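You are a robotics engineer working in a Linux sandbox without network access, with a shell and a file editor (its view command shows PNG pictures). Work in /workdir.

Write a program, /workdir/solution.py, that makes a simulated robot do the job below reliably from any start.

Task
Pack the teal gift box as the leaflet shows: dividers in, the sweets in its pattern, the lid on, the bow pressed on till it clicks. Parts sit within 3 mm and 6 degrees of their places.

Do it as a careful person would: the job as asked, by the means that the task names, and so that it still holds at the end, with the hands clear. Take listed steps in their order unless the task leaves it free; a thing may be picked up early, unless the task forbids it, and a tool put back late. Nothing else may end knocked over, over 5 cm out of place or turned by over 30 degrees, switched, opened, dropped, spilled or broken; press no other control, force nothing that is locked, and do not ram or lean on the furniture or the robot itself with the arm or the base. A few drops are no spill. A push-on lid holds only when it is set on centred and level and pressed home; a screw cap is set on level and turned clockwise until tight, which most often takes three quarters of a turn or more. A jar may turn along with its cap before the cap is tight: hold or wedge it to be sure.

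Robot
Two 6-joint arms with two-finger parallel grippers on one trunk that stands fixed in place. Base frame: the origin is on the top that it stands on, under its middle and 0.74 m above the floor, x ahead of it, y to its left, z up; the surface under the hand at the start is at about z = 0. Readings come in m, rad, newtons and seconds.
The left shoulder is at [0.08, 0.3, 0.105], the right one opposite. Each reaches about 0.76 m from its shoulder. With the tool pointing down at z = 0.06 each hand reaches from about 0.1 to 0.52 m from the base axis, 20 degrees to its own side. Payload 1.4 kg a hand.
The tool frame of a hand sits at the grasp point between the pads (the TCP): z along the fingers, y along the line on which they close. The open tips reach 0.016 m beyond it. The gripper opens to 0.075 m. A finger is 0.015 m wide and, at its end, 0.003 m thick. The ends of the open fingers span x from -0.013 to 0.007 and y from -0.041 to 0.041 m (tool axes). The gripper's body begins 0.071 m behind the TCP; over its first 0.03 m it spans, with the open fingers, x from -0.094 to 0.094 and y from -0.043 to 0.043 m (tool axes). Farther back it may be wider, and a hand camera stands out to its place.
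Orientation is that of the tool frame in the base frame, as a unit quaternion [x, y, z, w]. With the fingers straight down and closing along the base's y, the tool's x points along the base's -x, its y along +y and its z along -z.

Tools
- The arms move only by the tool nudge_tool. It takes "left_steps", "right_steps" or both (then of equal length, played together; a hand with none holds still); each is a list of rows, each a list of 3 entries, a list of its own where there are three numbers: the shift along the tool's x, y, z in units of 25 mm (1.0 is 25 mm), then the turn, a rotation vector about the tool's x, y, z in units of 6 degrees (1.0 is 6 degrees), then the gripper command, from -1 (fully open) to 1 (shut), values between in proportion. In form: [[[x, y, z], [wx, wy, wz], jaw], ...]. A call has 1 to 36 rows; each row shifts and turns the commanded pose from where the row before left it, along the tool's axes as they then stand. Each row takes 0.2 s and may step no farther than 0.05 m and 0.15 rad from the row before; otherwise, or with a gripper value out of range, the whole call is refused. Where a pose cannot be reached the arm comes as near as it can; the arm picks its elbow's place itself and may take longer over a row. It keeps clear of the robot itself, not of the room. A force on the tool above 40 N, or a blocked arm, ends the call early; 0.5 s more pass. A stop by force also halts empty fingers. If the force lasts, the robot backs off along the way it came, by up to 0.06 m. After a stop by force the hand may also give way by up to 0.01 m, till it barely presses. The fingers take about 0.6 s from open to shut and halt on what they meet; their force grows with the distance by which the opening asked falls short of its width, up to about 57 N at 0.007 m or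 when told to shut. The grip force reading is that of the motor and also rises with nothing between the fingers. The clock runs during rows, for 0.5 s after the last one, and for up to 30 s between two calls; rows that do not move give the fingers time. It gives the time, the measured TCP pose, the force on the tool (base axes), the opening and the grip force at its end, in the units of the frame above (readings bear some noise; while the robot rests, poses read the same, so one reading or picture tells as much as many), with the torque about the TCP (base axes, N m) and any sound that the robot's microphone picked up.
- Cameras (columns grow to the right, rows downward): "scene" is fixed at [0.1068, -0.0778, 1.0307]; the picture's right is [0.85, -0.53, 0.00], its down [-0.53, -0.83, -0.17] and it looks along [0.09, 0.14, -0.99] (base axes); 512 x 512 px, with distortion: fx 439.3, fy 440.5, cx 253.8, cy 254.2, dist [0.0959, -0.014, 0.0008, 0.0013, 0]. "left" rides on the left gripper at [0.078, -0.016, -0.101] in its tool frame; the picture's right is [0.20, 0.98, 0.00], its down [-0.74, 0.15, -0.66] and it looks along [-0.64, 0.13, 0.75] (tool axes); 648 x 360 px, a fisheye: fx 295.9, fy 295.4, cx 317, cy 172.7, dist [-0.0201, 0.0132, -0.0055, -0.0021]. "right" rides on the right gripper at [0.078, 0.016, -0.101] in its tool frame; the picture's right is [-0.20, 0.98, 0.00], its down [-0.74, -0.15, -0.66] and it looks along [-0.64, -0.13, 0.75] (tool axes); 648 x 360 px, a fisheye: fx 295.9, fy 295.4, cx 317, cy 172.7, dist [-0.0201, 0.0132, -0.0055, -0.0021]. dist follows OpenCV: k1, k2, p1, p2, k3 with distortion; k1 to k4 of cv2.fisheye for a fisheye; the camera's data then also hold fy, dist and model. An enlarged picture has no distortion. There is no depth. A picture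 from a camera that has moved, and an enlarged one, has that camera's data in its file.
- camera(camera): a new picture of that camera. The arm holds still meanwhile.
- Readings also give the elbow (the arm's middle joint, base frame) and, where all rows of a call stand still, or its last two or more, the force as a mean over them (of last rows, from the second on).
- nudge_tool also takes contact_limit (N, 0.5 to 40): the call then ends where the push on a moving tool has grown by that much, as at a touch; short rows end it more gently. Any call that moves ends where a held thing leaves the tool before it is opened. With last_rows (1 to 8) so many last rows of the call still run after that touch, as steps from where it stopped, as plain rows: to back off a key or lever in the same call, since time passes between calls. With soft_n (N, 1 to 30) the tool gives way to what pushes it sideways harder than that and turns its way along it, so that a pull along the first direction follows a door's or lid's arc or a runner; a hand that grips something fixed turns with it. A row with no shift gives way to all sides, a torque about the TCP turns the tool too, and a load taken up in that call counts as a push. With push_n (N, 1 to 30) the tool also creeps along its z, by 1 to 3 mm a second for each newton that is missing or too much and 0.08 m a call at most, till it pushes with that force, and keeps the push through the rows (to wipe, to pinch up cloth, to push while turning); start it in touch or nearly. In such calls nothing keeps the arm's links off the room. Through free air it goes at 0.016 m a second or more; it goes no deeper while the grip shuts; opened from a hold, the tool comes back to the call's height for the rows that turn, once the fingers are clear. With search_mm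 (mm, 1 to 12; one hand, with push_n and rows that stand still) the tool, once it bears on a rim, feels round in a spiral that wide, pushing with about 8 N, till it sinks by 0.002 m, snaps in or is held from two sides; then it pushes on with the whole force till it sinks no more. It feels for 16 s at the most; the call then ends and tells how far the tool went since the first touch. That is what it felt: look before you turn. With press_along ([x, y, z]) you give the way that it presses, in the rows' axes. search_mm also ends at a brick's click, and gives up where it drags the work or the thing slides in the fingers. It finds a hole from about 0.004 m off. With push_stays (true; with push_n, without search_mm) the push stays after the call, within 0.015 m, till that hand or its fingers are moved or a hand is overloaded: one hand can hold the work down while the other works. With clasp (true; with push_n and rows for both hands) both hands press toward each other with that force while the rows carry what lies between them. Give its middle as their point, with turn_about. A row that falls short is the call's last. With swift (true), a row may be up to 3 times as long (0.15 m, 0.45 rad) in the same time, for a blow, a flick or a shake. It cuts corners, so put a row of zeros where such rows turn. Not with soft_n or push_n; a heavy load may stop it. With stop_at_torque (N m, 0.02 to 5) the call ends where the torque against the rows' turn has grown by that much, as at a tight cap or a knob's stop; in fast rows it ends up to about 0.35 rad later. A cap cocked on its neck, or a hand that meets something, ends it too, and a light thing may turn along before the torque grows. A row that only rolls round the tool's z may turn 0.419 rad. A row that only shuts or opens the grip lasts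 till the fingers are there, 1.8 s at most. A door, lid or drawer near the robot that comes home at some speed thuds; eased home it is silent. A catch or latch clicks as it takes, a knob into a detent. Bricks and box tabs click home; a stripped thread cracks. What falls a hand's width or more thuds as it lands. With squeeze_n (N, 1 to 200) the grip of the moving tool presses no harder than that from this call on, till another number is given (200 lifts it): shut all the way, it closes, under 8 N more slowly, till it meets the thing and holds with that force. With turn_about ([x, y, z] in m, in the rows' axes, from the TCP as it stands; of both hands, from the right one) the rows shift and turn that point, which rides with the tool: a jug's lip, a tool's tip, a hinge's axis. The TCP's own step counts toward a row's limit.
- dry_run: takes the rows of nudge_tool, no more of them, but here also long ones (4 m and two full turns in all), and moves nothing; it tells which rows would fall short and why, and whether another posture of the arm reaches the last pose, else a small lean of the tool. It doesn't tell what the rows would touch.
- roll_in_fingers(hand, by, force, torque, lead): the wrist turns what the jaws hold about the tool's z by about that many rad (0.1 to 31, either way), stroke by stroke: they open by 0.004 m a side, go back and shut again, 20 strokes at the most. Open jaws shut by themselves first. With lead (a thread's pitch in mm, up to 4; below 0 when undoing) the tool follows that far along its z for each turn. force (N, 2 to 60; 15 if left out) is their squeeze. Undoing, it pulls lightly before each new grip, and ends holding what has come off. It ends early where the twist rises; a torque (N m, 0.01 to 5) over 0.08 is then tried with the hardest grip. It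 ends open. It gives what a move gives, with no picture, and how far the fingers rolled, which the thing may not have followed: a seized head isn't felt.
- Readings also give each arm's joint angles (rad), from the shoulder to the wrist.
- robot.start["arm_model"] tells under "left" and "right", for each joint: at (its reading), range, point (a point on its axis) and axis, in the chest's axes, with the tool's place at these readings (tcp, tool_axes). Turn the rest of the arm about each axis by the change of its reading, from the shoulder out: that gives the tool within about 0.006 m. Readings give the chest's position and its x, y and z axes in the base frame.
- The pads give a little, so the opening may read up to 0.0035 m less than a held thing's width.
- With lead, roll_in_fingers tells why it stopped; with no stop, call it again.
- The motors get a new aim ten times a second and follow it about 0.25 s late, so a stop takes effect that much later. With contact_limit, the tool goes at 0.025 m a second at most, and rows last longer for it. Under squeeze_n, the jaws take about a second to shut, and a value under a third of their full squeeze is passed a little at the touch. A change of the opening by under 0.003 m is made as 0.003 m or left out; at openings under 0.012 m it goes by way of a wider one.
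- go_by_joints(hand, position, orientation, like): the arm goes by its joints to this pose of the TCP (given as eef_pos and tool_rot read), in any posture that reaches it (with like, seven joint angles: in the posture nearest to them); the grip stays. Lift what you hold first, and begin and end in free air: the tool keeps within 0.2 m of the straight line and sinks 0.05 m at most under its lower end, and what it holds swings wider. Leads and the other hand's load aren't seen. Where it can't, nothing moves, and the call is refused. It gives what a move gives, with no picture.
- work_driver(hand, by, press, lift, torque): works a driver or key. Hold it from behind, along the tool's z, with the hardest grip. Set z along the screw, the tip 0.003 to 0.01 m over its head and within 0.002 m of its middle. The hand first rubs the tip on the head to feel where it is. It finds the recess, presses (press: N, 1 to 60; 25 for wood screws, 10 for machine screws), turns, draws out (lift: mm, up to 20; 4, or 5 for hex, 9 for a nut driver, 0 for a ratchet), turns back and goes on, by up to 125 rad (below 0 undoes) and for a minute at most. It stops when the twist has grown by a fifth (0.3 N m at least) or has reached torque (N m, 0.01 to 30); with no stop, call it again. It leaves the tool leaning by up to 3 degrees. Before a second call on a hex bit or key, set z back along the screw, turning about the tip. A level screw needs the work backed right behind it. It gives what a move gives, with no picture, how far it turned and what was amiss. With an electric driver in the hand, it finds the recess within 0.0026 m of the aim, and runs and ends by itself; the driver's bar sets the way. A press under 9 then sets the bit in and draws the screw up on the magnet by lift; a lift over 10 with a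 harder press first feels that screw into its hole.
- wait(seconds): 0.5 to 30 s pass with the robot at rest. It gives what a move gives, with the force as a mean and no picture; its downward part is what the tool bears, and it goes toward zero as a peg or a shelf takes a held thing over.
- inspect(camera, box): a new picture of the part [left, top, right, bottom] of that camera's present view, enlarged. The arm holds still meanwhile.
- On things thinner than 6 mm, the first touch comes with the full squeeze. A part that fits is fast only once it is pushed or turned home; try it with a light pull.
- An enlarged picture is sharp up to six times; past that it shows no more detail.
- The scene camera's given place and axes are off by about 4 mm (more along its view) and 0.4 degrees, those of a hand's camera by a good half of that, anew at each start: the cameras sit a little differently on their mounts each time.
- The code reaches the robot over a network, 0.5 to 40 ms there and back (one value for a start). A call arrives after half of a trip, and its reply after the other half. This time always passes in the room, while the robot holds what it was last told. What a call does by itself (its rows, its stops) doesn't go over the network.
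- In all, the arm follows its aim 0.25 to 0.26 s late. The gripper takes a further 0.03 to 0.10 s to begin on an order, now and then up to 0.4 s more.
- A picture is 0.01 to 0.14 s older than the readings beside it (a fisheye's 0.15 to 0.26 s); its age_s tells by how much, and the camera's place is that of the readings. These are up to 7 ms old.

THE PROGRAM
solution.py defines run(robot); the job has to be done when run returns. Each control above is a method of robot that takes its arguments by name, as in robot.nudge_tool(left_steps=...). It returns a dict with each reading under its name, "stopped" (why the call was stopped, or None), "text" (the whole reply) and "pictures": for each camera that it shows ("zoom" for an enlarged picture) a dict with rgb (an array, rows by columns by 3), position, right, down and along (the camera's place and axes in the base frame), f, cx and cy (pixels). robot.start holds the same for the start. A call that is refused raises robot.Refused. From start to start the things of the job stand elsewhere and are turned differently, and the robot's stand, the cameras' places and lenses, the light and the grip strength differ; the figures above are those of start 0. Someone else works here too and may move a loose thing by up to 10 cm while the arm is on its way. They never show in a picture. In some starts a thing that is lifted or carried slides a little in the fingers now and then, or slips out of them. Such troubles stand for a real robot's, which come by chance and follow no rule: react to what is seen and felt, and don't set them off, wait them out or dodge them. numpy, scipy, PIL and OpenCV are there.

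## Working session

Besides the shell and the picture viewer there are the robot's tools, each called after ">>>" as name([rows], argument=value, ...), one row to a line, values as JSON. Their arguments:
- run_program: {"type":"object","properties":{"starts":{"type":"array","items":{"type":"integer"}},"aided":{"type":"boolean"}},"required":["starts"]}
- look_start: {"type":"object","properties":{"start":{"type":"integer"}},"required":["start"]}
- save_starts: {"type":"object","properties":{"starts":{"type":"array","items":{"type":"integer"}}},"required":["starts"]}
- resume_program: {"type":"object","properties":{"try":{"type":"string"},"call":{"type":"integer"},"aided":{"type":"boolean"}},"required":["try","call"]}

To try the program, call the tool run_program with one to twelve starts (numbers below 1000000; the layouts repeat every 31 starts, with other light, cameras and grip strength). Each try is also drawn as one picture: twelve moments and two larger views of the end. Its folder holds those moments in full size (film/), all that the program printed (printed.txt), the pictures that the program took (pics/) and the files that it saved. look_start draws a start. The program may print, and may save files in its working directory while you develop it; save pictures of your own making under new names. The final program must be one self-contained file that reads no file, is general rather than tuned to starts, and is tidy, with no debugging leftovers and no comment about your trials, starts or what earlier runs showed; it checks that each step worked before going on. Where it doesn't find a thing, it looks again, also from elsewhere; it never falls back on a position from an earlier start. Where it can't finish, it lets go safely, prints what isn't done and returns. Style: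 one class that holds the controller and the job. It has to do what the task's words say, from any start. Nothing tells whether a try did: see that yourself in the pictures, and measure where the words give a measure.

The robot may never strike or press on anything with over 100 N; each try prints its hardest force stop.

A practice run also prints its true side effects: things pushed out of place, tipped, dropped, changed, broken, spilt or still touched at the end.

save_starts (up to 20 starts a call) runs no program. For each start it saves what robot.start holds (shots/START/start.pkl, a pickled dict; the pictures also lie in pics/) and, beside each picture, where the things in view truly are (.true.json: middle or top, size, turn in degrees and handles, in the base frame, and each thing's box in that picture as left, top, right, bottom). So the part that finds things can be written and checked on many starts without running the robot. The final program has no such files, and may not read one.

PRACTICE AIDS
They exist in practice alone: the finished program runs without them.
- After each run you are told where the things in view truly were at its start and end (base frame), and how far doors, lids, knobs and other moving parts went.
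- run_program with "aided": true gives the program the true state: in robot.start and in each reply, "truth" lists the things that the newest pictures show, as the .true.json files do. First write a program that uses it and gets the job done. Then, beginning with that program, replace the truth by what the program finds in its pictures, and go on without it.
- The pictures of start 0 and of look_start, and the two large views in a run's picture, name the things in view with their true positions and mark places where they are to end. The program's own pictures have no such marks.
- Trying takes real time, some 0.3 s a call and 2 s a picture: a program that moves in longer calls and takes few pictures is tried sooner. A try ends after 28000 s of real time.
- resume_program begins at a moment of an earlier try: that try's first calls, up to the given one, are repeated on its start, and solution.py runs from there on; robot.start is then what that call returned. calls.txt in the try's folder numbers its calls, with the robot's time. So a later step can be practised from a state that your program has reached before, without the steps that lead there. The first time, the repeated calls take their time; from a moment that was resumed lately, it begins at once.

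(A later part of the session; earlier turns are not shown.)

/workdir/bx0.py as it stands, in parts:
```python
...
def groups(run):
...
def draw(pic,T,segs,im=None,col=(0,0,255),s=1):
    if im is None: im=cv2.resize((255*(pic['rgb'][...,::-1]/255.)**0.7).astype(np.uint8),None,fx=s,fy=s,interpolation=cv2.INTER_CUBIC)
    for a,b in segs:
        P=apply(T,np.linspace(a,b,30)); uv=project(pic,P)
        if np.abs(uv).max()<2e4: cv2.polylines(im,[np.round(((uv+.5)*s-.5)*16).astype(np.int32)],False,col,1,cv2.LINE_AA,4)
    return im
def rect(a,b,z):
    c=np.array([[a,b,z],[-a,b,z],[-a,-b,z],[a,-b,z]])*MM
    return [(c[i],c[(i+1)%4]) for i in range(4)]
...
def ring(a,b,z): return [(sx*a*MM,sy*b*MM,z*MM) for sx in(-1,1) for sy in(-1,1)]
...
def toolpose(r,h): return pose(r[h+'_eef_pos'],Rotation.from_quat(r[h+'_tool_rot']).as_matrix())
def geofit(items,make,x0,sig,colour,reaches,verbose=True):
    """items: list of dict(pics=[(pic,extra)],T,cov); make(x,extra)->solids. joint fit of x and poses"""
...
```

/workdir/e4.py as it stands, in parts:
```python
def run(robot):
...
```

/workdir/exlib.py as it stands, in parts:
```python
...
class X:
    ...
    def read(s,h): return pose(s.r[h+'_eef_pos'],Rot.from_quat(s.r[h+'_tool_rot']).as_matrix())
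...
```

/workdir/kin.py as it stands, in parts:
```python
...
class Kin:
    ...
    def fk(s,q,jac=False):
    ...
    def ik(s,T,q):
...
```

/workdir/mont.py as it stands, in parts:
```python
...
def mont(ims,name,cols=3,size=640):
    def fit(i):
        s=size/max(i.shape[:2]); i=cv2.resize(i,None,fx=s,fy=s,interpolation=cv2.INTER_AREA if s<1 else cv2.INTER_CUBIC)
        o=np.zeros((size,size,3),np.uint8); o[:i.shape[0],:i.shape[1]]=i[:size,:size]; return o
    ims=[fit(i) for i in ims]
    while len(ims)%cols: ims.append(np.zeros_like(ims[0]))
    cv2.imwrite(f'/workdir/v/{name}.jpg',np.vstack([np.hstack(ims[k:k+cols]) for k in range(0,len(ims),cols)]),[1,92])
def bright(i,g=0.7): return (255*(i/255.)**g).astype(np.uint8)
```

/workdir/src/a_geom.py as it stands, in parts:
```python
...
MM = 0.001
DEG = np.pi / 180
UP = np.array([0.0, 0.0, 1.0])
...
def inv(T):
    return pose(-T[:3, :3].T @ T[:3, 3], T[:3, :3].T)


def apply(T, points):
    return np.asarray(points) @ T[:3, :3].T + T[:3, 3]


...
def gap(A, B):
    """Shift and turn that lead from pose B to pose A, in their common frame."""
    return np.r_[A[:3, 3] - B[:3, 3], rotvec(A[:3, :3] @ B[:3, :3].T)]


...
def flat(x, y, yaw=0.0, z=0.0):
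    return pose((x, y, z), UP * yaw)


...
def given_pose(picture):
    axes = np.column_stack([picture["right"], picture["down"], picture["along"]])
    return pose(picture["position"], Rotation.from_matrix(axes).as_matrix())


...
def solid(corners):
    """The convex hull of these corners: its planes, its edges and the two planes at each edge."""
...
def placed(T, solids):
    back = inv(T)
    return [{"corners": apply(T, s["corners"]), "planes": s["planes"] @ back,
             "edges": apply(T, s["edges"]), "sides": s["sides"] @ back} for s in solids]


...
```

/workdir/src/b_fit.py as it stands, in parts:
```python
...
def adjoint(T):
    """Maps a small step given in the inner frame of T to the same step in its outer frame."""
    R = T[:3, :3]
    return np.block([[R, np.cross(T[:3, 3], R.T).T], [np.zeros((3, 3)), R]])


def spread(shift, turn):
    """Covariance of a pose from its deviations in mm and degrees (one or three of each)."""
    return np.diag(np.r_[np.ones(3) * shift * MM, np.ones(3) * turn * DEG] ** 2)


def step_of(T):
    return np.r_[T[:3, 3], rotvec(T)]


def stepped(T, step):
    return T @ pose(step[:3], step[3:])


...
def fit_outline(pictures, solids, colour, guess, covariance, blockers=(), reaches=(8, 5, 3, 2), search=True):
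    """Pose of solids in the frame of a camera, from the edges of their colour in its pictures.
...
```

```bash
cd /workdir; cat bx0.py t1.py t4.py kin.py exlib.py e4.py lay.py mont.py
```

```text
exec(open('src/a_geom.py').read())
import pickle
np.set_printoptions(precision=2,suppress=True,linewidth=170)
def groups(run):
    am,log=pickle.load(open(f'runs/{run}/log.pkl','rb'))
    G=[];new=True
    for e in log:
        if e[0]=='pic':
            e[2]['cx']-=.5;e[2]['cy']-=.5
            if new: G.append([])
            G[-1].append(e);new=False
        else: new=True
    return am,G
def draw(pic,T,segs,im=None,col=(0,0,255),s=1):
    if im is None: im=cv2.resize((255*(pic['rgb'][...,::-1]/255.)**0.7).astype(np.uint8),None,fx=s,fy=s,interpolation=cv2.INTER_CUBIC)
    for a,b in segs:
        P=apply(T,np.linspace(a,b,30)); uv=project(pic,P)
        if np.abs(uv).max()<2e4: cv2.polylines(im,[np.round(((uv+.5)*s-.5)*16).astype(np.int32)],False,col,1,cv2.LINE_AA,4)
    return im
def rect(a,b,z):
    c=np.array([[a,b,z],[-a,b,z],[-a,-b,z],[a,-b,z]])*MM
    return [(c[i],c[(i+1)%4]) for i in range(4)]
exec(open('src/b_fit.py').read())
def ring(a,b,z): return [(sx*a*MM,sy*b*MM,z*MM) for sx in(-1,1) for sy in(-1,1)]
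def show(pic,T,solids,im=None,blockers=(),s=1,col=(0,0,255)):
    if im is None: im=draw(pic,T,[],s=s)
    P,N=outline(pic,T,solids,blockers)
    for u in project(pic,apply(T,P)): cv2.circle(im,tuple(np.round(((u+.5)*s-.5)*16).astype(int).tolist()),12,col,-1,cv2.LINE_AA,4)
    return im
from scipy.spatial import cKDTree
def toolpose(r,h): return pose(r[h+'_eef_pos'],Rotation.from_quat(r[h+'_tool_rot']).as_matrix())
def geofit(items,make,x0,sig,colour,reaches,verbose=True):
    """items: list of dict(pics=[(pic,extra)],T,cov); make(x,extra)->solids. joint fit of x and poses"""
    x=np.array(x0,float);n=len(x)
    for it in items: it.setdefault('T0',it['T'].copy())
    for reach in reaches:
        H=np.diag(1/np.array(sig,float)**2);g=H@(np.array(x0)-x);back=[];allm=[]
        for it in items:
            A=[];Bm=[];m=[]
            for pic,extra in it['pics']:
                S=make(x,extra);bl=pic.get('bl',())
                P,N=outline(pic,it['T'],S,bl,5.)
                if len(P)<3: continue
                px=project(pic,apply(it['T'],P));off=find_edges(pic,colour,px,N,reach*max(1,pic['f']/700));ok=np.isfinite(off)
                P,N,px,off=P[ok],N[ok],px[ok],off[ok]
                if len(P)<3: continue
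                Jx=[]
                for k in range(n):
                    xx=x.copy();xx[k]+=0.05
                    P2,N2=outline(pic,it['T'],make(xx,extra),(),1.5,1.);p2=project(pic,apply(it['T'],P2));d,i=cKDTree(p2).query(px)
                    Jx.append(np.where((d<2)&((N2[i]*N).sum(1)>0.999),((p2[i]-px)*N2[i]).sum(1)/0.05,0))
                A.append(np.array(Jx).T.reshape(len(P),n));Bm.append(pixel_slopes(pic,it['T'],P,N));m.append(off)
            if not m: continue
            A=np.concatenate(A);Bm=np.concatenate(Bm);m=np.concatenate(m);sc=max(0.25*reach,0.5);w=1/(1+(m/sc)**2)**2/sc**2/4
            W=np.linalg.inv(it['cov']);Hp=Bm.T@(Bm*w[:,None])+W;gp=Bm.T@(w*m)-W@step_of(inv(it['T0'])@it['T']);C=A.T@(Bm*w[:,None])
            H+=A.T@(A*w[:,None])-C@np.linalg.solve(Hp,C.T);g+=A.T@(w*m)-C@np.linalg.solve(Hp,gp);back.append((it,Hp,gp,C));allm.append(m);it['med']=np.median(abs(m))
        dx=np.linalg.solve(H,g);x+=dx
        for it,Hp,gp,C in back: it['T']=stepped(it['T'],np.linalg.solve(Hp,gp-C.T@dx))
        if verbose: print(reach,x,'med',np.median(abs(np.concatenate(allm))).round(3))
    if verbose: print('sd',np.sqrt(np.diag(np.linalg.inv(H))))
    return x
exec(open('bx0.py').read())
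from mont import *
def box(g):
    wo,c,h,fl=g
    return [solid(ring(101.5,78,0.5)+ring(101.5,78,fl)),solid(ring(92.5+wo,69+wo,1)+ring(92.5+wo,69+wo,26-h)+ring(92.5+wo-c,69+wo-c,26))]
G=groups('005_start2')[1][:3]+groups('004_start2')[1][:3]
B=flat(.213,.071,12*DEG)
def fing(T): return []
g=[4,1.5,2.5,3]
ims=[];Ts=[]
for gr in G:
    pics=[e[2] for e in gr]
    T0=inv(given_pose(pics[0]))@B
    cov=adjoint(inv(T0))@spread(10,4)@adjoint(inv(T0)).T
    r=fit_outline(pics[:1],box(g),'teal',T0,cov,reaches=(40,30,20,12,6,3))
    r2=fit_outline(pics,box(g),'teal',r['pose'],cov,reaches=(3,3))
    for q in r,r2:
        d=gap(B@inv(q['pose']),given_pose(pics[0])); print(d[:3]*1e3,d[3:]/DEG,q['share'],q['count'],np.median(abs(q['miss'])))
    Ts.append(r2['pose'])
    for p in pics[2:]: ims.append(draw(p,r2['pose'],rect(101.5,78,0)+rect(101.5,78,3)+rect(92.5,69,3)+rect(96.5,73,23.5)+rect(92.5,69,24)+rect(95,71.5,26)))
pickle.dump(Ts,open('Ts.pkl','wb'))
mont(ims[:6],'a',3,648)
exec(open('bx0.py').read())
from mont import *
def fing(x,op):
    z0,n,f0,t0,z1,f1,t1,f2,t2,i0,i1,i2,c=x;z2=-38
    def sec(z,n,f,t,s,i=0): return [(a*MM,s*(op/2+b*MM),z*MM) for a in(n,f) for b in(i,t)]
    S=[]
    for s in(-1,1):
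        S+=[solid(sec(z0,n-c,f0+c,t0-c*.7,s,i0)+sec(z0-1.2,n,f0-.5,t0,s,i0)+sec(z1,n,f1,t1,s,i1)),solid(sec(z1,n,f1,t1,s,i1)+sec(z2,n,f2,t2,s,i2))]
    return S
base=[solid([(a*MM,b*MM,c*MM) for a in(-60,14) for b in(-90,90) for c in(-42,-70)])]
items=[]
def add(pics,T,cov):
    for p,_ in pics: p['bl']=placed(T,base)
    items.append(dict(pics=pics,T=T,cov=cov))
def own(T): return adjoint(inv(T))@spread(1.5,.15)@adjoint(inv(T)).T
mounts={}
for run in ('006_start2','006_start33'):
    G=[g for g in groups(run)[1] if g[0][5]=='fing']
    for h,gs in(('left',G[:5]),('right',G[5:])):
        T=inv(given_pose(gs[0][1][2]))@toolpose(gs[0][1][3],h);print(h,inv(T)[:3,3]*1e3,(inv(T)[:3,:3]*1e3).T.ravel())
        add([(g[1][2],g[1][3][h+'_opening']) for g in gs[:4]],T,own(T))
G=groups('007_start2')[1]
for g in G[:3]:
    items[0]['pics'].append((g[2][2],.0304));g[2][2]['bl']=placed(items[0]['T'],base)
    p=g[1][2];T=inv(given_pose(p))@toolpose(g[1][3],'left')
    best=None
    m=(p['rgb'].astype(int).sum(2)<150);m[:90]=0;m[:,530:]=0
    v,u=np.nonzero(m);tip=np.array([u[v<v.min()+25].mean(),v.min()+5])
    c=apply(T,[0,0,.016]);T[:3,3]+=rays(p,tip if g is not G[2] else tip-[85,-10])*norm(c)-c
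    add([(p,.0304)],T,spread(8,2))
for i in range(31):
    s=pickle.load(open(f'shots/{i}/start.pkl','rb'))
    for h in('left','right'):
        p=s['pictures'][h];p['cx']-=.5;p['cy']-=.5
        T=inv(given_pose(p))@toolpose(s,h);add([(p,s[h+'_opening'])],T,own(T))
x0=[15.5,6.2,-4,2.9,-12,-22,7.6,-45,18.3,0,0.8,1.5,.7]
for it in items:
    it['T0']=it['T'].copy()
    it['T']=fit_outline([it['pics'][-1][0]],fing(x0,it['pics'][-1][1]),'dark',it['T'],it['cov'],it['pics'][0][0]['bl'])['pose']
x=geofit(items[:7],fing,x0,[.3,.3,3,2,5,5,3,8,5,.5,2,2,.3],'dark',[6,6,6,4,4,3,3,2])
x=geofit(items,fing,x,[3,3,3,2,5,5,3,8,5,.5,2,2,.3],'dark',[4,3,2,2])
D=np.array([step_of(inv(it['T0'])@it['T']) for it in items]);D[:,:3]*=1e3;D[:,3:]/=DEG
print(D[:7],'\nmean',D[7::2].mean(0),D[8::2].mean(0),'sd',D[7:].std(0),[round(float(it['med']),2) for it in items[:12]])
mont([show(it['pics'][k][0],it['T'],fing(x,it['pics'][k][1]),blockers=it['pics'][k][0]['bl']) for it,k in [(items[0],4),(items[1],0),(items[3],3),(items[4],0),(items[5],0),(items[6],0)]],'a',3,600)
import numpy as np, pickle
from scipy.spatial.transform import Rotation as Rot
J=[0,1,3,4,5,6]
class Kin:
    def __init__(s,m,chest):
        s.at=np.array(m['at'])[J]; s.rng=np.array(m['range'])[J]
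        s.pt=np.array(m['point'])[J]+chest; s.ax=np.array(m['axis'])[J]; s.ax/=np.linalg.norm(s.ax,axis=1)[:,None]
        s.T0=np.eye(4); s.T0[:3,:3]=Rot.from_matrix(np.array(m['tool_axes']).T).as_matrix(); s.T0[:3,3]=np.array(m['tcp'])+chest
    def fk(s,q,jac=False):
        T=np.eye(4); P=[];A=[]
        for i in range(6):
            P.append(T[:3,:3]@s.pt[i]+T[:3,3]);A.append(T[:3,:3]@s.ax[i])
            E=np.eye(4); E[:3,:3]=Rot.from_rotvec(s.ax[i]*(q[i]-s.at[i])).as_matrix(); E[:3,3]=s.pt[i]-E[:3,:3]@s.pt[i]
            T=T@E
        T=T@s.T0
        if not jac: return T
        P=np.array(P);A=np.array(A)
        return T,np.vstack([np.cross(A,T[:3,3]-P).T,A.T]),P
    def ik(s,T,q):
        q=q.copy()
        for _ in range(60):
            C,Jm,_=s.fk(q,True)
            e=np.r_[T[:3,3]-C[:3,3],Rot.from_matrix(T[:3,:3]@C[:3,:3].T).as_rotvec()]
            if np.linalg.norm(e)<1e-5: break
            d=np.linalg.solve(Jm.T@Jm+1e-5*np.eye(6),Jm.T@e); d*=min(1,0.4/np.abs(d).max()); q+=d
        return q,np.linalg.norm(e)
import numpy as np, pickle, time
from scipy.spatial.transform import Rotation as Rot
np.set_printoptions(precision=2,suppress=True,linewidth=170)
def pose(p,R):
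    T=np.eye(4);T[:3,:3]=R;T[:3,3]=p;return T
def down(x,y,z,yaw=0,tilt=0):
    return pose([x,y,z],Rot.from_euler('ZY',[yaw,-tilt],degrees=True).as_matrix()@np.diag([-1.,1,-1]))
def diff(A,B):
    return np.r_[(A[:3,3]-B[:3,3])*1e3,np.degrees(Rot.from_matrix(A[:3,:3]@B[:3,:3].T).as_rotvec())]
class X:
    def __init__(s,robot):
        s.robot=robot;s.r=robot.start;s.cmd={h:s.read(h) for h in('left','right')};s.jaw={'left':-1,'right':-1};s.log=[]
    def read(s,h): return pose(s.r[h+'_eef_pos'],Rot.from_quat(s.r[h+'_tool_rot']).as_matrix())
    def rows(s,h,T,n=None,step=0.03,hold=0):
        A=s.cmd[h];rv=Rot.from_matrix(A[:3,:3].T@T[:3,:3]).as_rotvec();d=T[:3,3]-A[:3,3]
        n=n or max(1,int(np.ceil(max(np.linalg.norm(d)/step,np.linalg.norm(rv)/0.14))))
        rows=[];R=A[:3,:3]
        for i in range(n):
            rows.append([list(R.T@d/n/0.025),list(np.degrees(rv/n)/6),s.jaw[h]]);R=R@Rot.from_rotvec(rv/n).as_matrix()
        return rows+[[[0,0,0],[0,0,0],s.jaw[h]]]*hold
    def go(s,h,T,n=None,step=0.03,hold=0,tag='',**k):
        t0=time.time()
        s.r=s.robot.nudge_tool(**{h+'_steps':s.rows(h,T,n,step,hold)},**k);s.cmd[h]=T.copy()
        print(tag,h[0],'t%.1f'%s.r['t'],'cmd',T[:3,3]*1e3,'err',diff(s.read(h),T),'F',s.r[h+'_force'],'op',s.r[h+'_opening'],s.r[h+'_grip_force'],s.r['stopped'],'%.1fs'%(time.time()-t0))
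        s.log.append(('go',h,T,{a:b for a,b in s.r.items() if a!='pictures'}))
        return s.r
    def pic(s,c,box=None,tag=''):
        t0=time.time()
        r=s.robot.inspect(camera=c,box=box) if box else s.robot.camera(camera=c)
        p=r['pictures']['zoom' if box else c]
        s.log.append(('pic',c,p,{a:b for a,b in s.r.items() if a!='pictures'},box,tag,r.get('truth')))
        print('pic',c,box,p['rgb'].shape,'%.1fs'%(time.time()-t0))
        return p
    def save(s): pickle.dump((s.robot.start.get('arm_model'),s.log),open('log.pkl','wb'))
def fish(p,P):
    d=np.array(P)-p['position'];x,y,z=d@p['right'],d@p['down'],d@p['along'];r=np.hypot(x,y);t=np.arctan2(r,z);k=p['dist']
    td=t*(1+k[0]*t**2+k[1]*t**4+k[2]*t**6+k[3]*t**8)
    return p['cx']+p['f']*td*x/r,p['cy']+p['fy']*td*y/r
def zbox(p,P,h):
    u,v=fish(p,P);u=min(max(u,h),648-h);v=min(max(v,h),360-h);return [int(u-h),int(v-h),int(u+h),int(v+h)]
def run(robot):
    x=X(robot)
    x.go('left',down(.31,.11,.125,-32),hold=2)
    x.go('right',down(.22,-.1,.11,50,30))
    x.go('right',down(.24,-.01,.085,58,48),hold=3)
    for yaw in (-32,13,-122):
        x.jaw['left']=0.2
        x.go('left',down(.31,.11,.115,yaw),hold=3)
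        p=x.pic('right',tag='side');x.pic('right',zbox(p,[.31,.11,.135],60),tag='side');x.pic('left',[214,60,434,280],tag='side')
    x.go('right',down(.22,-.15,.11,50,30))
    x.go('left',down(.30,.11,.115,-20))
    for T in (down(.33,.06,.10,-20,15),down(.42,.04,.10,-35,10),down(.40,.05,.10,-80,0),down(.425,.03,.07,-80,0),down(.425,.03,.07,10,0)):
        x.go('left',T,hold=3);x.pic('left',tag='lid');x.pic('left',[94,0,554,360],tag='lid')
    x.go('left',down(.30,.3,.115,0))
    x.pic('scene',tag='bow')
    for T in (down(.2,.33,.07,17,0),down(.17,.33,.07,17,25)):
        x.go('left',T,hold=3);p=x.pic('left',tag='bow')
        c=p['rgb'].astype(int);m=(c[...,0]>3*c[...,1])&(c[...,0]>50);m[250:]=0;v,u=np.nonzero(m)
        if len(u):
            u,v=int(np.median(u)),max(55,int(np.median(v)));x.pic('left',[u-55,v-55,u+55,v+55],tag='bow')
    x.save()
import json,pickle,numpy as np,cv2
def things(i):
    T={}
    for c in ['scene','left','right']:
        for t in json.load(open(f'shots/{i}/pics/000_{c}.true.json'))['things']:
            T[(t['name'],tuple(t['centre']))]=t
    return list(T.values())
def sweets(i):
    S=[np.array(t['centre'][:2]) for t in things(i) if 'sweet' in t['name']]
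    return np.array(S+[S[6]+S[8]-S[4],S[7]+S[8]-S[4]])
def cells(i):
    b=things(i)[0]; a=np.radians(b['yaw']); u=np.array([np.cos(a),np.sin(a)]); v=np.array([-u[1],u[0]])
    return np.array([np.array(b['centre'][:2])+0.047*(c-1.5)*u+0.047*(r-1)*v for r in range(3) for c in range(4)])
import sys,cv2,pickle,numpy as np,glob
def mont(ims,name,cols=3,size=640):
    def fit(i):
        s=size/max(i.shape[:2]); i=cv2.resize(i,None,fx=s,fy=s,interpolation=cv2.INTER_AREA if s<1 else cv2.INTER_CUBIC)
        o=np.zeros((size,size,3),np.uint8); o[:i.shape[0],:i.shape[1]]=i[:size,:size]; return o
    ims=[fit(i) for i in ims]
    while len(ims)%cols: ims.append(np.zeros_like(ims[0]))
    cv2.imwrite(f'/workdir/v/{name}.jpg',np.vstack([np.hstack(ims[k:k+cols]) for k in range(0,len(ims),cols)]),[1,92])
def bright(i,g=0.7): return (255*(i/255.)**g).astype(np.uint8)
```

View /workdir/start0/pics/000_scene.png

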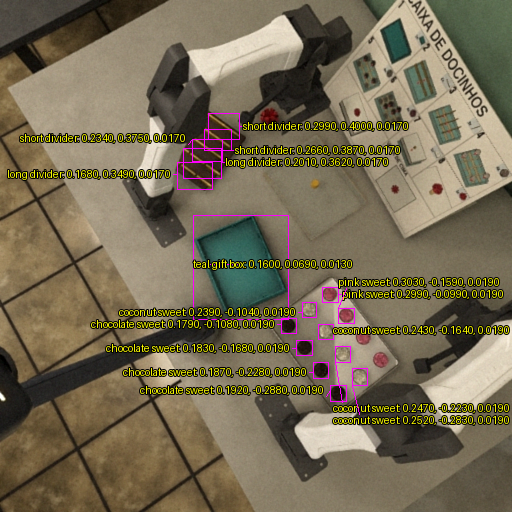

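```bash
cd /workdir; cat > m1.py <<'E'
exec(open('bx0.py').read())
from mont import *
G=groups('005_start2')[1]
for i,g in enumerate(G): print(i,[(e[1],e[4],e[5],round(e[2]['f'])) for e in g], g[0][3][g[0][1]+'_eef_pos'] if g[0][1]!='scene' else '')
ims=[bright(e[2]['rgb'][...,::-1]) for g in G[:3] for e in g[1:]]
print(len(ims))
mont(ims[:9],'a',3,640)
E
python m1.py
```

```text
0 [('left', None, 'box', 296), ('left', [144, 0, 504, 360], 'box', 379), ('left', [273, 36, 363, 126], 'box', 1872), ('left', [415, 75, 505, 165], 'box', 1484)] [0.3227, 0.0722, 0.0658]
1 [('left', None, 'box', 296), ('left', [144, 0, 504, 360], 'box', 379), ('left', [282, 29, 372, 119], 'box', 1827), ('left', [425, 67, 515, 157], 'box', 1397)] [0.2311, -0.0166, 0.0658]
2 [('left', None, 'box', 296), ('left', [144, 0, 504, 360], 'box', 379), ('left', [279, 8, 369, 98], 'box', 1718), ('left', [405, 41, 495, 131], 'box', 1450)] [0.1339, 0.0566, 0.0689]
3 [('left', None, 'bow', 296), ('left', [144, 0, 504, 360], 'bow', 379), ('left', [260, 0, 400, 140], 'bow', 1121)] [0.2013, 0.2402, 0.0721]
4 [('left', None, 'rack', 296), ('left', [144, 0, 504, 360], 'rack', 379), ('left', [238, 62, 328, 152], 'rack', 1934), ('left', [303, 74, 393, 164], 'rack', 1981), ('left', [266, 139, 356, 229], 'rack', 2084)] [0.3042, 0.2588, 0.0686]
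5 [('left', None, 'rack', 296), ('left', [144, 0, 504, 360], 'rack', 379), ('left', [266, 82, 356, 172], 'rack', 2031), ('left', [334, 61, 424, 151], 'rack', 1876), ('left', [298, 0, 388, 90], 'rack', 1641)] [0.3558, 0.2514, 0.0693]
6 [('left', None, 'lid', 296), ('left', [144, 0, 504, 360], 'lid', 379), ('left', [230, 25, 320, 115], 'lid', 1748)] [0.4174, 0.0615, 0.1139]
7 [('right', None, 'sweet', 296), ('right', [144, 0, 504, 360], 'sweet', 379), ('right', [274, 43, 364, 133], 'sweet', 1901), ('right', [307, 122, 397, 212], 'sweet', 2052)] [0.3353, -0.2318, 0.0682]
8 [('right', None, 'sweet', 296), ('right', [144, 0, 504, 360], 'sweet', 379), ('right', [283, 61, 363, 141], 'sweet', 2201), ('right', [308, 95, 388, 175], 'sweet', 2288)] [0.2992, -0.2316, 0.0608]
9
```

View /workdir/v/a.jpg

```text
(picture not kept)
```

```bash
cd /workdir; cat > t5.py <<'E'
exec(open('bx0.py').read())
from mont import *
import time
def fing(op,grow=0):
    def sec(z,n,f,t,s,i=0): return [(a*MM,s*(op/2+b*MM),z*MM) for a in(n+grow,f-grow) for b in(i-grow,t+grow)]
    S=[]
    for s in(-1,1):
        S+=[solid(sec(15.8+grow,6.3,-5.5,2.85,s)+sec(-12,6.3,-25,7.55,s,.25)),solid(sec(-12,6.3,-25,7.55,s,.25)+sec(-46,6.3,-54,22,s,2.9))]
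    return S+[solid([(a*MM,b*MM,c*MM) for a in(-60,14) for b in(-90,90) for c in(-42,-70)])]
def box(g,extra=None):
    wa,wb,c,h,fl,top,rc=g
    return [solid(ring(101.5-rc,78-rc,0)+ring(101.5,78,rc)+ring(101.5,78,fl-rc)+ring(101.5-rc,78-rc,fl)),solid(ring(wa,wb,1)+ring(wa,wb,top-h)+ring(wa-c,wb-c,top))]
g=[96.5,73,1.5,2.5,4.5,26,.5]
B=flat(.213,.071,12*DEG)
items=[]
for run in('005_start2','004_start2','006_start2','006_start33'):
    G=groups(run)[1]
    G=G[:3] if run[2] in'45' else [x for x in G if x[0][5]=='cal']
    for gr in G:
        pics=[e[2] for e in gr];h=gr[0][1]
        if h=='scene': continue
        tool=inv(given_pose(pics[0]))@toolpose(gr[0][3],h)
        bl=placed(tool,fing(gr[0][3][h+'_opening'],3))
        for p in pics: p['bl']=bl
        T0=inv(given_pose(pics[0]))@B
        cov=adjoint(inv(T0))@spread(10,3)@adjoint(inv(T0)).T
        t=time.time()
        r=fit_outline(pics[:1],box(g),'teal',T0,cov,bl,reaches=(30,20,12,6,3))
        r=fit_outline(pics[1:] or pics,box(g),'teal',r['pose'],cov,bl,reaches=(3,3),search=False)
        d=gap(B@inv(r['pose']),given_pose(pics[0])); print(run,h,toolpose(gr[0][3],h)[:3,3]*1e3,d[:3]*1e3,d[3:]/DEG,round(r['share'],2),r['count'],round(time.time()-t,2))
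        if r['share']>0.6: items.append(dict(pics=[(p,None) for p in pics[1:]],T=r['pose'],cov=cov,run=run,hand=h,r=gr[0][3],given=given_pose(pics[0])))
x=geofit(items,box,g,[1,1,1,1,1,.02,.5],'teal',[3,3,2,2,2])
for it in items:
    r=fit_outline([p for p,_ in it['pics']],box(x),'teal',it['T'],it['cov'],it['pics'][0][0]['bl'],reaches=(2,2),search=False) if it['pics'] else None
    it['fit']=r
    if it['run'][2]!='5':it['pics']=None
    else:
        for p,_ in it['pics']: p.pop('maps')
pickle.dump(items,open('boxfits.pkl','wb'))
E
time python t5.py
```

```text
005_start2 left [322.7  72.2  65.8] [ 3.97  5.37 -0.35] [ 0.02  0.94 -1.58] 1.0 536 0.16
005_start2 left [231.1 -16.6  65.8] [ 9.12  4.14 -2.1 ] [ 0.68  1.31 -1.58] 1.0 559 0.13
005_start2 left [133.9  56.6  68.9] [ 5.08  4.68 -5.08] [ 2.21  0.4  -1.27] 0.97 329 0.12
004_start2 left [260.2  72.9 117.9] [ 4.03  4.29 -1.71] [ 0.36  0.71 -1.53] 1.0 499 0.12
004_start2 left [220.9  69.7  60. ] [-0.69  3.67 -2.23] [ 0.75  0.77 -1.5 ] 1.0 176 0.1
004_start2 left [241.6  70.5  60.6] [ 3.23  2.48 -0.57] [ 0.83  0.22 -1.4 ] 0.99 115 0.09
006_start2 left [191.2 105.5  66.1] [ 5.46  2.81 -3.6 ] [ 1.09  1.32 -1.22] 0.9 159 0.09
006_start2 left [231.9 115.3  89.5] [ 4.85 -0.88 -2.24] [ 1.28  1.53 -1.59] 0.79 100 0.09
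006_start2 left [249.2  56.1  65.7] [ 6.89  0.1  -5.47] [ 1.81  1.87 -1.31] 0.97 161 0.08
006_start2 left [224.5  44.4  75.5] [ 7.98 -0.69 -4.69] [ 1.99  1.8  -1.32] 0.97 201 0.1
006_start2 left [213.2 124.   85.7] [ 1.5  -0.24  0.16] [ 1.37  0.44 -1.48] 0.99 136 0.11
006_start2 left [237.8  82.2  88.4] [ 4.97 15.04 -2.58] [-1.75  0.96 -1.8 ] 0.69 126 0.11
006_start2 left [219.9 118.1  76. ] [ 1.67 -0.67  0.41] [ 1.55  0.44 -1.44] 0.97 139 0.13
006_start2 left [210.1  96.7  83.9] [ 4.3   3.57 -1.51] [ 0.38  0.87 -1.45] 0.77 133 0.1
006_start2 left [217.6  58.7  73.5] [ 5.97  3.31 -1.79] [ 0.38  1.   -1.77] 0.88 238 0.1
006_start2 left [220.  110.8  73.9] [ 6.04  5.3  -2.  ] [ 0.26  0.77 -2.03] 0.98 225 0.12
006_start2 left [187.3 114.7  91.6] [ 6.6   5.44 -2.08] [ 0.37  0.74 -1.68] 0.98 185 0.12
006_start2 left [204.8  70.3  67.4] [ 6.16  5.21 -0.96] [ 0.14  0.67 -1.44] 1.0 207 0.11
006_start2 left [126.5 134.7  80.1] [ 6.3   7.86 -0.21] [ 1.23  0.55 -1.86] 0.97 102 0.1
006_start2 left [150.6 116.5  95.9] [ 4.58  7.22 -0.57] [ 1.21  0.45 -2.08] 0.98 168 0.11
006_start2 left [189.4  96.3  80.2] [ 3.56  6.64 -1.67] [ 0.5   0.37 -1.94] 0.98 200 0.1
006_start2 left [154.5  64.8  77.5] [ 3.65  5.89 -4.41] [ 1.97  0.3  -1.34] 0.98 200 0.1
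006_start2 left [228.7  31.4  97.9] [ 2.68  1.22 -2.34] [ 1.48  0.35 -1.81] 1.0 223 0.1
006_start2 left [139.7  86.9  99.3] [ 2.81  2.8  -4.48] [ 2.11  0.23 -1.3 ] 0.99 172 0.1
006_start2 left [214.7  99.6  71.9] [-0.54  2.84 -2.09] [ 0.76  0.53 -1.67] 0.82 172 0.1
006_start2 left [234.1  19.7  79.1] [ 4.7   2.19 -4.17] [ 1.68  0.67 -1.61] 0.93 169 0.1
006_start2 left [139.7  52.6  89.2] [ 3.54  4.79 -3.51] [ 1.39  0.61 -1.47] 0.98 169 0.11
006_start2 left [225.7  24.6  67.8] [ 2.6   2.74 -3.08] [ 1.36  0.66 -1.76] 0.91 145 0.1
006_start2 right [126.   90.8  86.7] [ 6.4  -5.72 -4.58] [-2.86  1.63 -0.1 ] 0.99 166 0.11
006_start2 right [131.7 116.   76.2] [ 5.98 -4.99 -5.04] [-2.94  1.66  0.07] 0.99 143 0.1
006_start2 right [189.3  97.8  74.3] [ 5.23 -5.24 -3.47] [-2.85  1.7   0.53] 0.99 182 0.1
006_start2 right [172.8  89.4  77.7] [ 6.14 -5.17 -4.12] [-3.13  1.62  0.22] 0.98 189 0.1
006_start2 right [136.9 116.1  94. ] [ 6.5  -6.12 -2.43] [-2.4   1.84  0.65] 0.99 144 0.1
006_start2 right [218.2  15.3  54.2] [ 6.94 -8.93  1.41] [-1.44  1.73  0.41] 0.97 205 0.09
006_start2 right [134.4  59.9  86.7] [ 6.04 -8.72 -3.22] [-3.66  1.01  0.26] 0.99 118 0.09
006_start2 right [189.5  80.3  72.7] [ 2.06 -9.57 -0.72] [-2.78  1.56  0.59] 0.45 76 0.08
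006_start2 right [196.2  41.2  83.2] [ 3.68 -9.3  -0.74] [-3.11  1.4   0.72] 0.98 241 0.11
006_start2 right [207.2  65.9  68.1] [11.06 -5.73  3.05] [-2.45  1.46  0.27] 0.96 184 0.1
006_start2 right [236.   46.1  82. ] [ 8.78 -7.94  2.32] [-2.54  1.76  0.7 ] 0.99 202 0.11
006_start2 right [210.8 -26.4  72.9] [  5.62 -10.09   2.76] [-2.69  1.66  0.95] 0.96 147 0.1
006_start2 right [200.2  10.2  73.4] [  9.06 -10.05   0.7 ] [-2.09  1.59  0.38] 0.95 110 0.09
006_start2 right [222.1 -16.5  83. ] [ 6.52 -8.73  2.81] [-2.21  1.83  0.77] 0.95 155 0.12
006_start2 right [242.3  22.3  63.1] [ 8.89 -8.11  0.97] [-2.04  1.13  0.14] 0.79 100 0.11
006_start2 right [301.4 -18.4  67.4] [  6.8  -10.73  -0.15] [-0.3   1.26  0.14] 0.92 88 0.09
006_start2 right [215.6  52.2  69.1] [ 7.95 -4.73  1.83] [-2.73  0.61  0.01] 0.79 130 0.12
006_start2 right [241.6  70.8  84.9] [ 8.04 -3.58  2.22] [-2.45  0.94  0.47] 0.79 164 0.11
006_start2 right [225.2  74.1  52.3] [ -3.5  -10.57   4.58] [-2.77 -2.94 -1.82] 0.34 71 0.11
006_start2 right [272.9  35.1  51.5] [ 6.04 -4.24 -3.21] [-1.72  0.72  0.35] 0.46 36 0.09
006_start2 right [228.3  47.1  70.8] [ 3.05 -0.92  3.54] [-3.65 -1.03 -0.12] 0.71 120 0.11
006_start2 right [300.3  28.2  66.6] [ 5.16 -6.35 -3.33] [-0.88  0.91  0.09] 0.65 32 0.07
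006_start33 left [191.1 106.4  66.6] [ 4.94  1.9  -2.59] [ 1.43  1.18 -1.1 ] 0.89 158 0.09
006_start33 left [231.3 117.   88.3] [ 4.77 -1.05 -2.05] [ 1.44  1.41 -1.41] 0.82 102 0.08
006_start33 left [247.7  55.5  64.3] [ 5.27  2.06 -4.87] [ 1.21  1.37 -1.07] 0.94 159 0.08
006_start33 left [223.6  44.1  73.8] [ 6.37 -0.63 -3.72] [ 2.08  1.38 -1.15] 0.99 206 0.09
006_start33 left [213.4 124.   86.2] [ 2.41 -0.45  0.66] [ 1.73  0.48 -1.32] 0.91 124 0.09
006_start33 left [237.9  81.9  85.7] [ 5.09 15.49 -1.81] [-1.43  0.87 -1.46] 0.75 134 0.1
006_start33 left [219.8 119.   75. ] [2.68 0.03 0.61] [ 1.79  0.6  -1.24] 0.94 132 0.1
006_start33 left [209.   97.6  83.6] [ 2.76 12.69 -1.43] [-0.5   0.47 -1.56] 0.65 107 0.09
006_start33 left [217.3  58.2  72.3] [ 5.43  4.53 -0.97] [ 0.7   0.86 -1.52] 0.89 239 0.09
006_start33 left [219.8 110.8  73.1] [ 6.45  6.55 -1.22] [ 0.48  1.09 -1.87] 0.98 222 0.1
006_start33 left [186.6 115.9  90.2] [ 6.71  6.78 -1.25] [ 0.69  0.92 -1.5 ] 0.99 184 0.1
006_start33 left [204.4  69.5  67.1] [ 6.07  6.68 -0.22] [ 0.47  0.89 -1.28] 1.0 203 0.09
006_start33 left [127.3 134.8  79.1] [ 5.7   8.58 -0.04] [ 1.52  0.77 -1.59] 1.0 94 0.08
006_start33 left [150.4 117.6  94.3] [ 3.94  9.05 -0.32] [ 1.25  0.71 -1.88] 0.98 163 0.1
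006_start33 left [189.7  96.   79.2] [ 2.8   8.93 -1.28] [ 0.57  0.53 -1.69] 0.98 195 0.09
006_start33 left [155.3  64.9  77.7] [ 1.59  8.57 -3.82] [ 1.66  0.43 -1.21] 0.99 206 0.09
006_start33 left [229.8  31.5  96.7] [ 0.56  4.69 -1.72] [ 1.11  0.4  -1.53] 1.0 225 0.09
006_start33 left [139.9  86.3  97.9] [ 0.57  3.66 -4.25] [ 2.25  0.29 -0.97] 0.98 171 0.08
006_start33 left [214.4 100.4  71.9] [ 0.15  6.27 -1.3 ] [ 0.46  0.7  -1.42] 1.0 210 0.08
006_start33 left [234.2  22.7  78.7] [ 1.89  5.35 -3.1 ] [ 1.28  0.72 -1.35] 0.98 174 0.08
006_start33 left [137.9  53.8  89.6] [ 0.73  5.59 -4.09] [ 1.48  0.49 -1.23] 0.98 171 0.1
006_start33 left [224.1  24.1  66. ] [ 0.26  5.24 -2.92] [ 1.13  0.91 -1.57] 0.96 172 0.11
006_start33 right [125.5  89.9  86.3] [ 5.64 -4.17 -7.83] [-2.93  1.21 -0.16] 0.99 160 0.11
006_start33 right [130.5 115.4  74.6] [ 5.97 -3.5  -8.41] [-3.04  1.35 -0.15] 0.98 134 0.11
006_start33 right [188.9  97.5  72.8] [ 3.6  -3.45 -5.5 ] [-2.83  1.35  0.4 ] 0.99 178 0.1
006_start33 right [171.9  87.8  77.1] [ 4.48 -4.77 -6.8 ] [-3.18  1.2   0.13] 0.99 189 0.1
006_start33 right [135.4 116.3  94.3] [ 6.36 -4.52 -7.34] [-2.92  1.47  0.45] 0.99 140 0.1
006_start33 right [218.2  16.1  56.1] [ 3.39 -9.67 -0.07] [-1.25  1.38  0.31] 1.0 211 0.09
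006_start33 right [133.1  61.2  88.5] [ 3.32 -9.37 -6.45] [-3.32  0.57  0.27] 0.99 112 0.11
006_start33 right [187.6  80.4  73.2] [ 2.71 -7.9  -3.56] [-2.96  1.04  0.49] 0.99 169 0.07
006_start33 right [195.3  41.7  83.9] [ 0.51 -9.59 -4.23] [-2.81  1.01  0.64] 0.98 245 0.11
006_start33 right [206.5  65.3  67.2] [ 8.22 -9.1   0.47] [-2.06  1.17  0.18] 1.0 190 0.11
006_start33 right [235.6  44.7  81.1] [  5.67 -11.49  -0.66] [-1.97  1.46  0.53] 0.99 198 0.1
006_start33 right [210.9 -25.6  73.9] [  3.07 -12.29  -1.26] [-2.15  1.55  0.85] 0.96 143 0.1
006_start33 right [198.1   8.8  73.4] [  6.47 -12.89  -1.54] [-1.78  1.35  0.23] 0.97 106 0.09
006_start33 right [221.5 -14.8  83.9] [  3.63 -11.31  -0.66] [-1.67  1.57  0.62] 0.96 154 0.11
006_start33 right [241.   23.2  63.1] [  8.94 -12.72  -2.39] [-1.57  1.31  0.12] 0.87 109 0.11
006_start33 right [300.6 -18.7  68.3] [  3.56 -16.28  -3.48] [ 0.32  1.09 -0.32] 0.96 86 0.09
006_start33 right [213.2  52.8  68.6] [11.52 -8.99 -1.13] [-2.37  1.6   0.17] 0.91 148 0.11
006_start33 right [241.1  71.5  84.4] [ 8.46 -8.85 -0.64] [-1.99  1.15  0.43] 0.96 178 0.09
006_start33 right [223.3  73.3  51.6] [11.92 -8.75 -5.4 ] [-2.29  1.11  0.09] 0.86 179 0.12
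006_start33 right [272.1  35.3  50.4] [ 8.36 -7.78 -2.98] [-2.19  1.03  0.21] 0.62 48 0.09
006_start33 right [228.1  47.1  71.9] [ 5.19 -5.91  0.37] [-3.23 -0.71 -0.26] 0.95 157 0.11
006_start33 right [299.7  28.1  68. ] [ 3.71 -8.19 -3.06] [-2.02  0.14 -0.86] 0.68 25 0.07
3 [96.52 73.06  1.54  2.5   4.52 26.    0.51] med 0.097
3 [96.53 73.1   1.54  2.48  4.54 26.    0.51] med 0.093
2 [96.53 73.11  1.55  2.46  4.55 26.    0.52] med 0.091
2 [96.53 73.11  1.55  2.43  4.56 26.    0.52] med 0.089
2 [96.52 73.12  1.54  2.4   4.57 26.    0.52] med 0.089
sd [0.03 0.04 0.04 0.08 0.14 0.02 0.04]
real	0m27.675s
user	0m36.186s
sys	0m1.269s
```

```bash
cd /workdir; cat > t6.py <<'E'
exec(open('bx0.py').read())
from mont import *
items=pickle.load(open('boxfits.pkl','rb'))[:3]
def poly(P): P=np.array(P)*MM;return [(P[i],P[(i+1)%len(P)]) for i in range(len(P))]
segs=rect(92.5,69,4)+rect(92.5,69,23.5)+rect(94,70.5,26)+rect(95,71.5,26)+rect(96.5,73,23.5)+rect(96.5,73,4)
ribs=[]
for s in(-1,1):
    for c in(-23.5,23.5):
        for t in(-1,1):
            pr=[(c+t*1.9,4),(c+t*1.9,18),(c+t*4,22),(c+t*5,22),(c+t*5,4)]
            for d in(92.5,88.5): ribs+=poly([(s*d,y,z) for y,z in pr])
    for c in(-47,0,47):
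        for t in(-1,1):
            pr=[(c+t*1.9,4),(c+t*1.9,18),(c+t*4,22),(c+t*5,22),(c+t*5,4)]
            for d in(69,65): ribs+=poly([(y,s*d,z) for y,z in pr])
ims=[]
for it in items:
    for p,_ in it['pics'][1:]:
        T=it['fit']['pose']
        im=draw(p,T,segs,s=1.5);draw(p,T,ribs,im,(255,255,255),1.5);ims.append(im)
mont(ims[:4],'a',2,972)
E
python t6.py
```

```text
(no output)
```

View /workdir/v/a.jpg

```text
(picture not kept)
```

```bash
cd /workdir
cat > t7.py <<'E'
exec(open('bx0.py').read())
from kin import Kin,J
items=pickle.load(open('boxfits.pkl','rb'))
import json
for run in('006_start2','006_start33'):
  am,log=pickle.load(open(f'runs/{run}/log.pkl','rb'))
  if run.endswith('t2'): print(json.dumps(am['left']))
  for h in('left','right'):
    K=Kin(am[h],np.array([0,0,.105]))
    its=[it for it in items if it['run']==run and it['hand']==h and it['fit']['share']>0.85]
    prev={};last=None
    for e in log:
        if e[0]=='go' and e[1]==h:
            q=np.array(e[3][h+'_joint angles'])[J]
            qc=K.ik(e[2],q)[0]
            prev[e[3]['t']]=np.clip((qc-q)/np.array([9,12,11,7.5,5,9])*1e3,-1,1);last=q
    D=[]
    for it in its:
        T=toolpose(it['r'],h);q=K.ik(T,np.array(it['r'][h+'_joint angles'])[J])[0]
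        C,Jm,P=K.fk(q,True)
        # gravity lever of points: elbow-mid, wrist, tool
        pts=[(P[1]+P[2])/2,(P[2]+P[3])/2,P[4],(P[5]+C[:3,3])/2];frm=[1,2,4,5];m=[.6,.6,.4,.7]
        tau=np.array([sum(mm*9.8*np.cross(Jm[3:,j],p-P[j])@-UP for p,f,mm in zip(pts,frm,m) if f>=j) for j in range(6)])
        D.append((it,q,inv(T)@it['given'],tau,prev[it['r']['t']]))
    B=flat(.213,.071,12*DEG)
    def res(x,use,raw=False):
        out=[];R=[]
        for it,q,M,tau,d in D:
            cam=K.fk(q+x[:6]*use[0]+x[6:12]*tau*use[1]+x[12:18]*d*use[2])@stepped(M,x[18:24])
            e=step_of(inv(it['fit']['pose'])@inv(cam)@stepped(B,[x[24],x[25],x[27],0,0,x[26]]))
            cov=np.linalg.inv(it['fit']['information']*.5+np.eye(6)*1e3)+spread(.3,.07)
            out.append(np.linalg.solve(np.linalg.cholesky(cov),e))
            tip=apply(inv(B)@cam@inv(M),[0,0,.03]);R.append(np.r_[(e[:3]+np.cross(e[3:],tip))*1e3,e[3:]/DEG])
        if raw: return np.array(R)
        sig=np.r_[[.02]*6,[.02]*6,[.005]*6,[.002]*3,[.005]*3,.0005,.0005,.005,.0005]
        return np.r_[np.concatenate(out),x/sig]
    for use in((1,0,0),(1,1,0),(1,1,1)):
        s=optimize.least_squares(res,np.zeros(28),args=(use,),x_scale=.001,loss='soft_l1')
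        R=res(s.x,use,True);print(run,h,len(D),use,'cost',round(s.cost,1),'rms',np.sqrt((R**2).mean(0)),'med',np.median(abs(R),0))
        print('   off',s.x[:6]*1e3,'sag',s.x[6:12]*1e3,'back',s.x[12:18]*1e3,'\n   mount',s.x[18:24]*1e3,'box',s.x[24:]*1e3)
    print('tau mean',np.mean([d[3] for d in D],0),np.std([d[3] for d in D],0))
E
time python t7.py
```

```text
{"at": [0.00977, 0.44087, 0.0, 1.33727, 1.38021, 1.56399, 0.00995], "range": [[-2.58309, 3.01942], [-1.53589, 2.05949], [0.0, 0.0], [0.03491, 3.05433], [-1.53589, 1.53589], [0.03491, 3.10669], [-2.05949, 2.05949]], "point": [[0.06, 0.3, -0.0409], [0.08, 0.2998, 0.0], [0.08, 0.2998, 0.0], [0.1926, 0.2987, 0.2388], [0.4447, 0.2962, 0.2471], [0.483, 0.2959, 0.1724], [0.4429, 0.296, 0.1378]], "axis": [[0.0, 0.0, -1.0], [0.0098, 1.0, 0.0], [0.0, 0.0, 0.0], [0.0098, 1.0, 0.0], [0.0098, 1.0, 0.0], [0.9998, -0.0098, -0.0167], [0.0168, 0.0067, 0.9998]], "slides": [false, false, false, false, false, false, false], "tcp": [0.3967, 0.2951, 0.0076], "tool_axes": [[-0.9999, -0.0001, 0.0168], [-0.0002, 1.0, -0.0067], [-0.0168, -0.0067, -0.9998]]}
006_start2 left 18 (1, 0, 0) cost 103.6 rms [1.14 0.74 0.57 0.59 0.47 0.23] med [0.76 0.67 0.36 0.41 0.2  0.19]
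   off [-25.7    6.24  14.61   4.18 -10.06 -21.42] sag [-0.  0.  0.  0.  0.  0.] back [ 0.  0. -0.  0.  0.  0.] 
   mount [ -1.99   1.66  -2.9  -11.56  -1.96   0.93] box [-0.85  2.76 30.55  2.01]
006_start2 left 18 (1, 1, 0) cost 91.8 rms [1.18 0.66 0.58 0.69 0.46 0.23] med [0.92 0.56 0.37 0.45 0.21 0.19]
   off [-24.78  17.49   3.05   8.37 -11.01 -24.49] sag [-0.   -1.69 -0.28 10.87 -4.59 -1.23] back [-0. -0.  0. -0. -0.  0.] 
   mount [ -2.09  -1.03  -0.34 -12.67  -1.74   1.24] box [-0.6   0.62 26.58  0.19]
006_start2 left 18 (1, 1, 1) cost 62.7 rms [0.86 0.66 0.6  0.68 0.48 0.19] med [0.47 0.46 0.4  0.44 0.24 0.14]
   off [-25.22  23.08   2.64   9.55 -10.91 -26.07] sag [-0.   -2.42 -1.14 10.35 -4.92 -0.8 ] back [-5.41 -0.23  0.01  0.    0.26  0.16] 
   mount [ -1.79  -1.29  -0.25 -13.3   -2.11   0.97] box [-0.27  0.02 24.37  0.13]
tau mean [ 0.    3.42  3.62  0.21 -0.02 -0.  ] [0.   0.98 0.18 0.16 0.1  0.  ]
006_start2 right 14 (1, 0, 0) cost 91.3 rms [0.66 0.5  1.06 0.48 0.28 0.23] med [0.32 0.39 0.71 0.43 0.16 0.2 ]
   off [-23.75   8.11  31.53   5.72 -15.86 -15.24] sag [-0.  0. -0.  0. -0.  0.] back [-0.  0.  0.  0. -0.  0.] 
   mount [-0.4   4.23 -6.24 -2.45 -4.65 -5.72] box [ -3.02  -1.39 -16.42   0.05]
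006_start2 right 14 (1, 1, 0) cost 80.1 rms [0.63 0.62 1.07 0.42 0.26 0.23] med [0.37 0.51 0.63 0.47 0.16 0.2 ]
   off [-25.44   5.85 -14.85  19.84 -15.96 -18.06] sag [-0.    0.92  7.32 14.57  7.98  2.48] back [-0.  0. -0. -0.  0.  0.] 
   mount [-0.57  1.24 -3.69 -3.07 -4.88 -5.75] box [ -1.73  -1.03 -15.37  -0.14]
006_start2 right 14 (1, 1, 1) cost 67.0 rms [0.71 0.73 0.81 0.41 0.22 0.22] med [0.39 0.49 0.46 0.4  0.13 0.2 ]
   off [-28.27  21.09  -1.46  19.47 -15.51 -17.14] sag [ 0.   -0.74  1.9   9.7  10.14  1.92] back [ 2.42  0.8  -4.44 -1.35  2.36 -7.88] 
   mount [-0.27  2.63 -4.58 -1.69 -2.65 -3.55] box [-0.57 -0.4  -9.02 -0.09]
tau mean [ 0.    5.79  3.62  0.18  0.02 -0.01] [0.   0.77 0.13 0.15 0.07 0.  ]
006_start33 left 19 (1, 0, 0) cost 92.2 rms [0.93 0.65 0.47 0.47 0.41 0.21] med [0.78 0.59 0.35 0.31 0.26 0.14]
   off [-20.49   3.09  18.66   2.79  -7.75 -22.37] sag [ 0. -0.  0. -0. -0. -0.] back [ 0.  0.  0.  0.  0. -0.] 
   mount [ 0.04  1.85 -2.68 -6.73 -2.93 -0.85] box [-0.77  1.84 20.98  1.04]
006_start33 left 19 (1, 1, 0) cost 81.8 rms [0.96 0.59 0.45 0.52 0.41 0.21] med [0.68 0.38 0.19 0.34 0.24 0.13]
   off [-20.11   8.51  10.38   9.86  -8.24 -25.77] sag [-0.   -0.83 -1.18 13.25 -1.59 -1.63] back [ 0.  0. -0. -0.  0. -0.] 
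   mount [-0.05 -0.6  -0.35 -7.35 -2.97 -0.7 ] box [-0.51  0.47 17.11  0.16]
006_start33 left 19 (1, 1, 1) cost 55.7 rms [0.7  0.59 0.44 0.5  0.44 0.19] med [0.26 0.44 0.18 0.32 0.28 0.17]
   off [-22.18  14.66  10.21   8.47  -8.8  -29.85] sag [ 0.   -1.62 -1.49 11.79 -3.93 -0.36] back [-4.87  0.51  0.29  0.17 -0.58 -0.6 ] 
   mount [-0.06 -0.12 -0.7  -6.72 -3.29 -0.89] box [-0.19 -0.11 14.23  0.15]
tau mean [ 0.    3.43  3.6   0.2  -0.01 -0.  ] [0.   0.96 0.18 0.16 0.1  0.  ]
006_start33 right 20 (1, 0, 0) cost 117.4 rms [1.02 0.6  1.01 0.73 0.62 0.28] med [0.68 0.47 0.61 0.46 0.22 0.2 ]
   off [-24.27   6.16  32.39   8.3  -15.16  -8.46] sag [-0.  0. -0. -0. -0.  0.] back [ 0.  0.  0.  0. -0.  0.] 
   mount [-0.09 -0.21 -6.79 -6.96 -2.99 -3.55] box [ -3.83  -1.41 -22.16   0.08]
006_start33 right 20 (1, 1, 0) cost 105.6 rms [0.91 0.65 1.04 0.73 0.59 0.27] med [0.47 0.39 0.51 0.43 0.26 0.2 ]
   off [-25.2   -6.92 -18.01  13.91 -15.3   -7.87] sag [-0.    2.19 12.07  4.67  0.34  6.05] back [ 0.  0.  0.  0.  0. -0.] 
   mount [ 0.   -1.55 -5.64 -7.2  -3.5  -4.22] box [ -3.27  -1.3  -23.42  -0.02]
006_start33 right 20 (1, 1, 1) cost 98.9 rms [0.9  0.68 0.93 0.69 0.54 0.27] med [0.49 0.47 0.42 0.39 0.24 0.2 ]
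   off [-24.65  -2.71  -0.61  12.62 -14.09  -7.74] sag [0.   1.3  7.44 5.81 3.1  5.74] back [ 0.73  1.19 -1.07  0.02  0.96 -3.25] 
   mount [-0.03 -1.13 -5.78 -6.11 -3.06 -3.64] box [ -3.39  -1.38 -18.9    0.  ]
tau mean [ 0.    5.91  3.61  0.17  0.   -0.01] [0.   0.7  0.12 0.13 0.07 0.  ]
real	0m27.843s
user	0m27.721s
sys	0m0.235s
```

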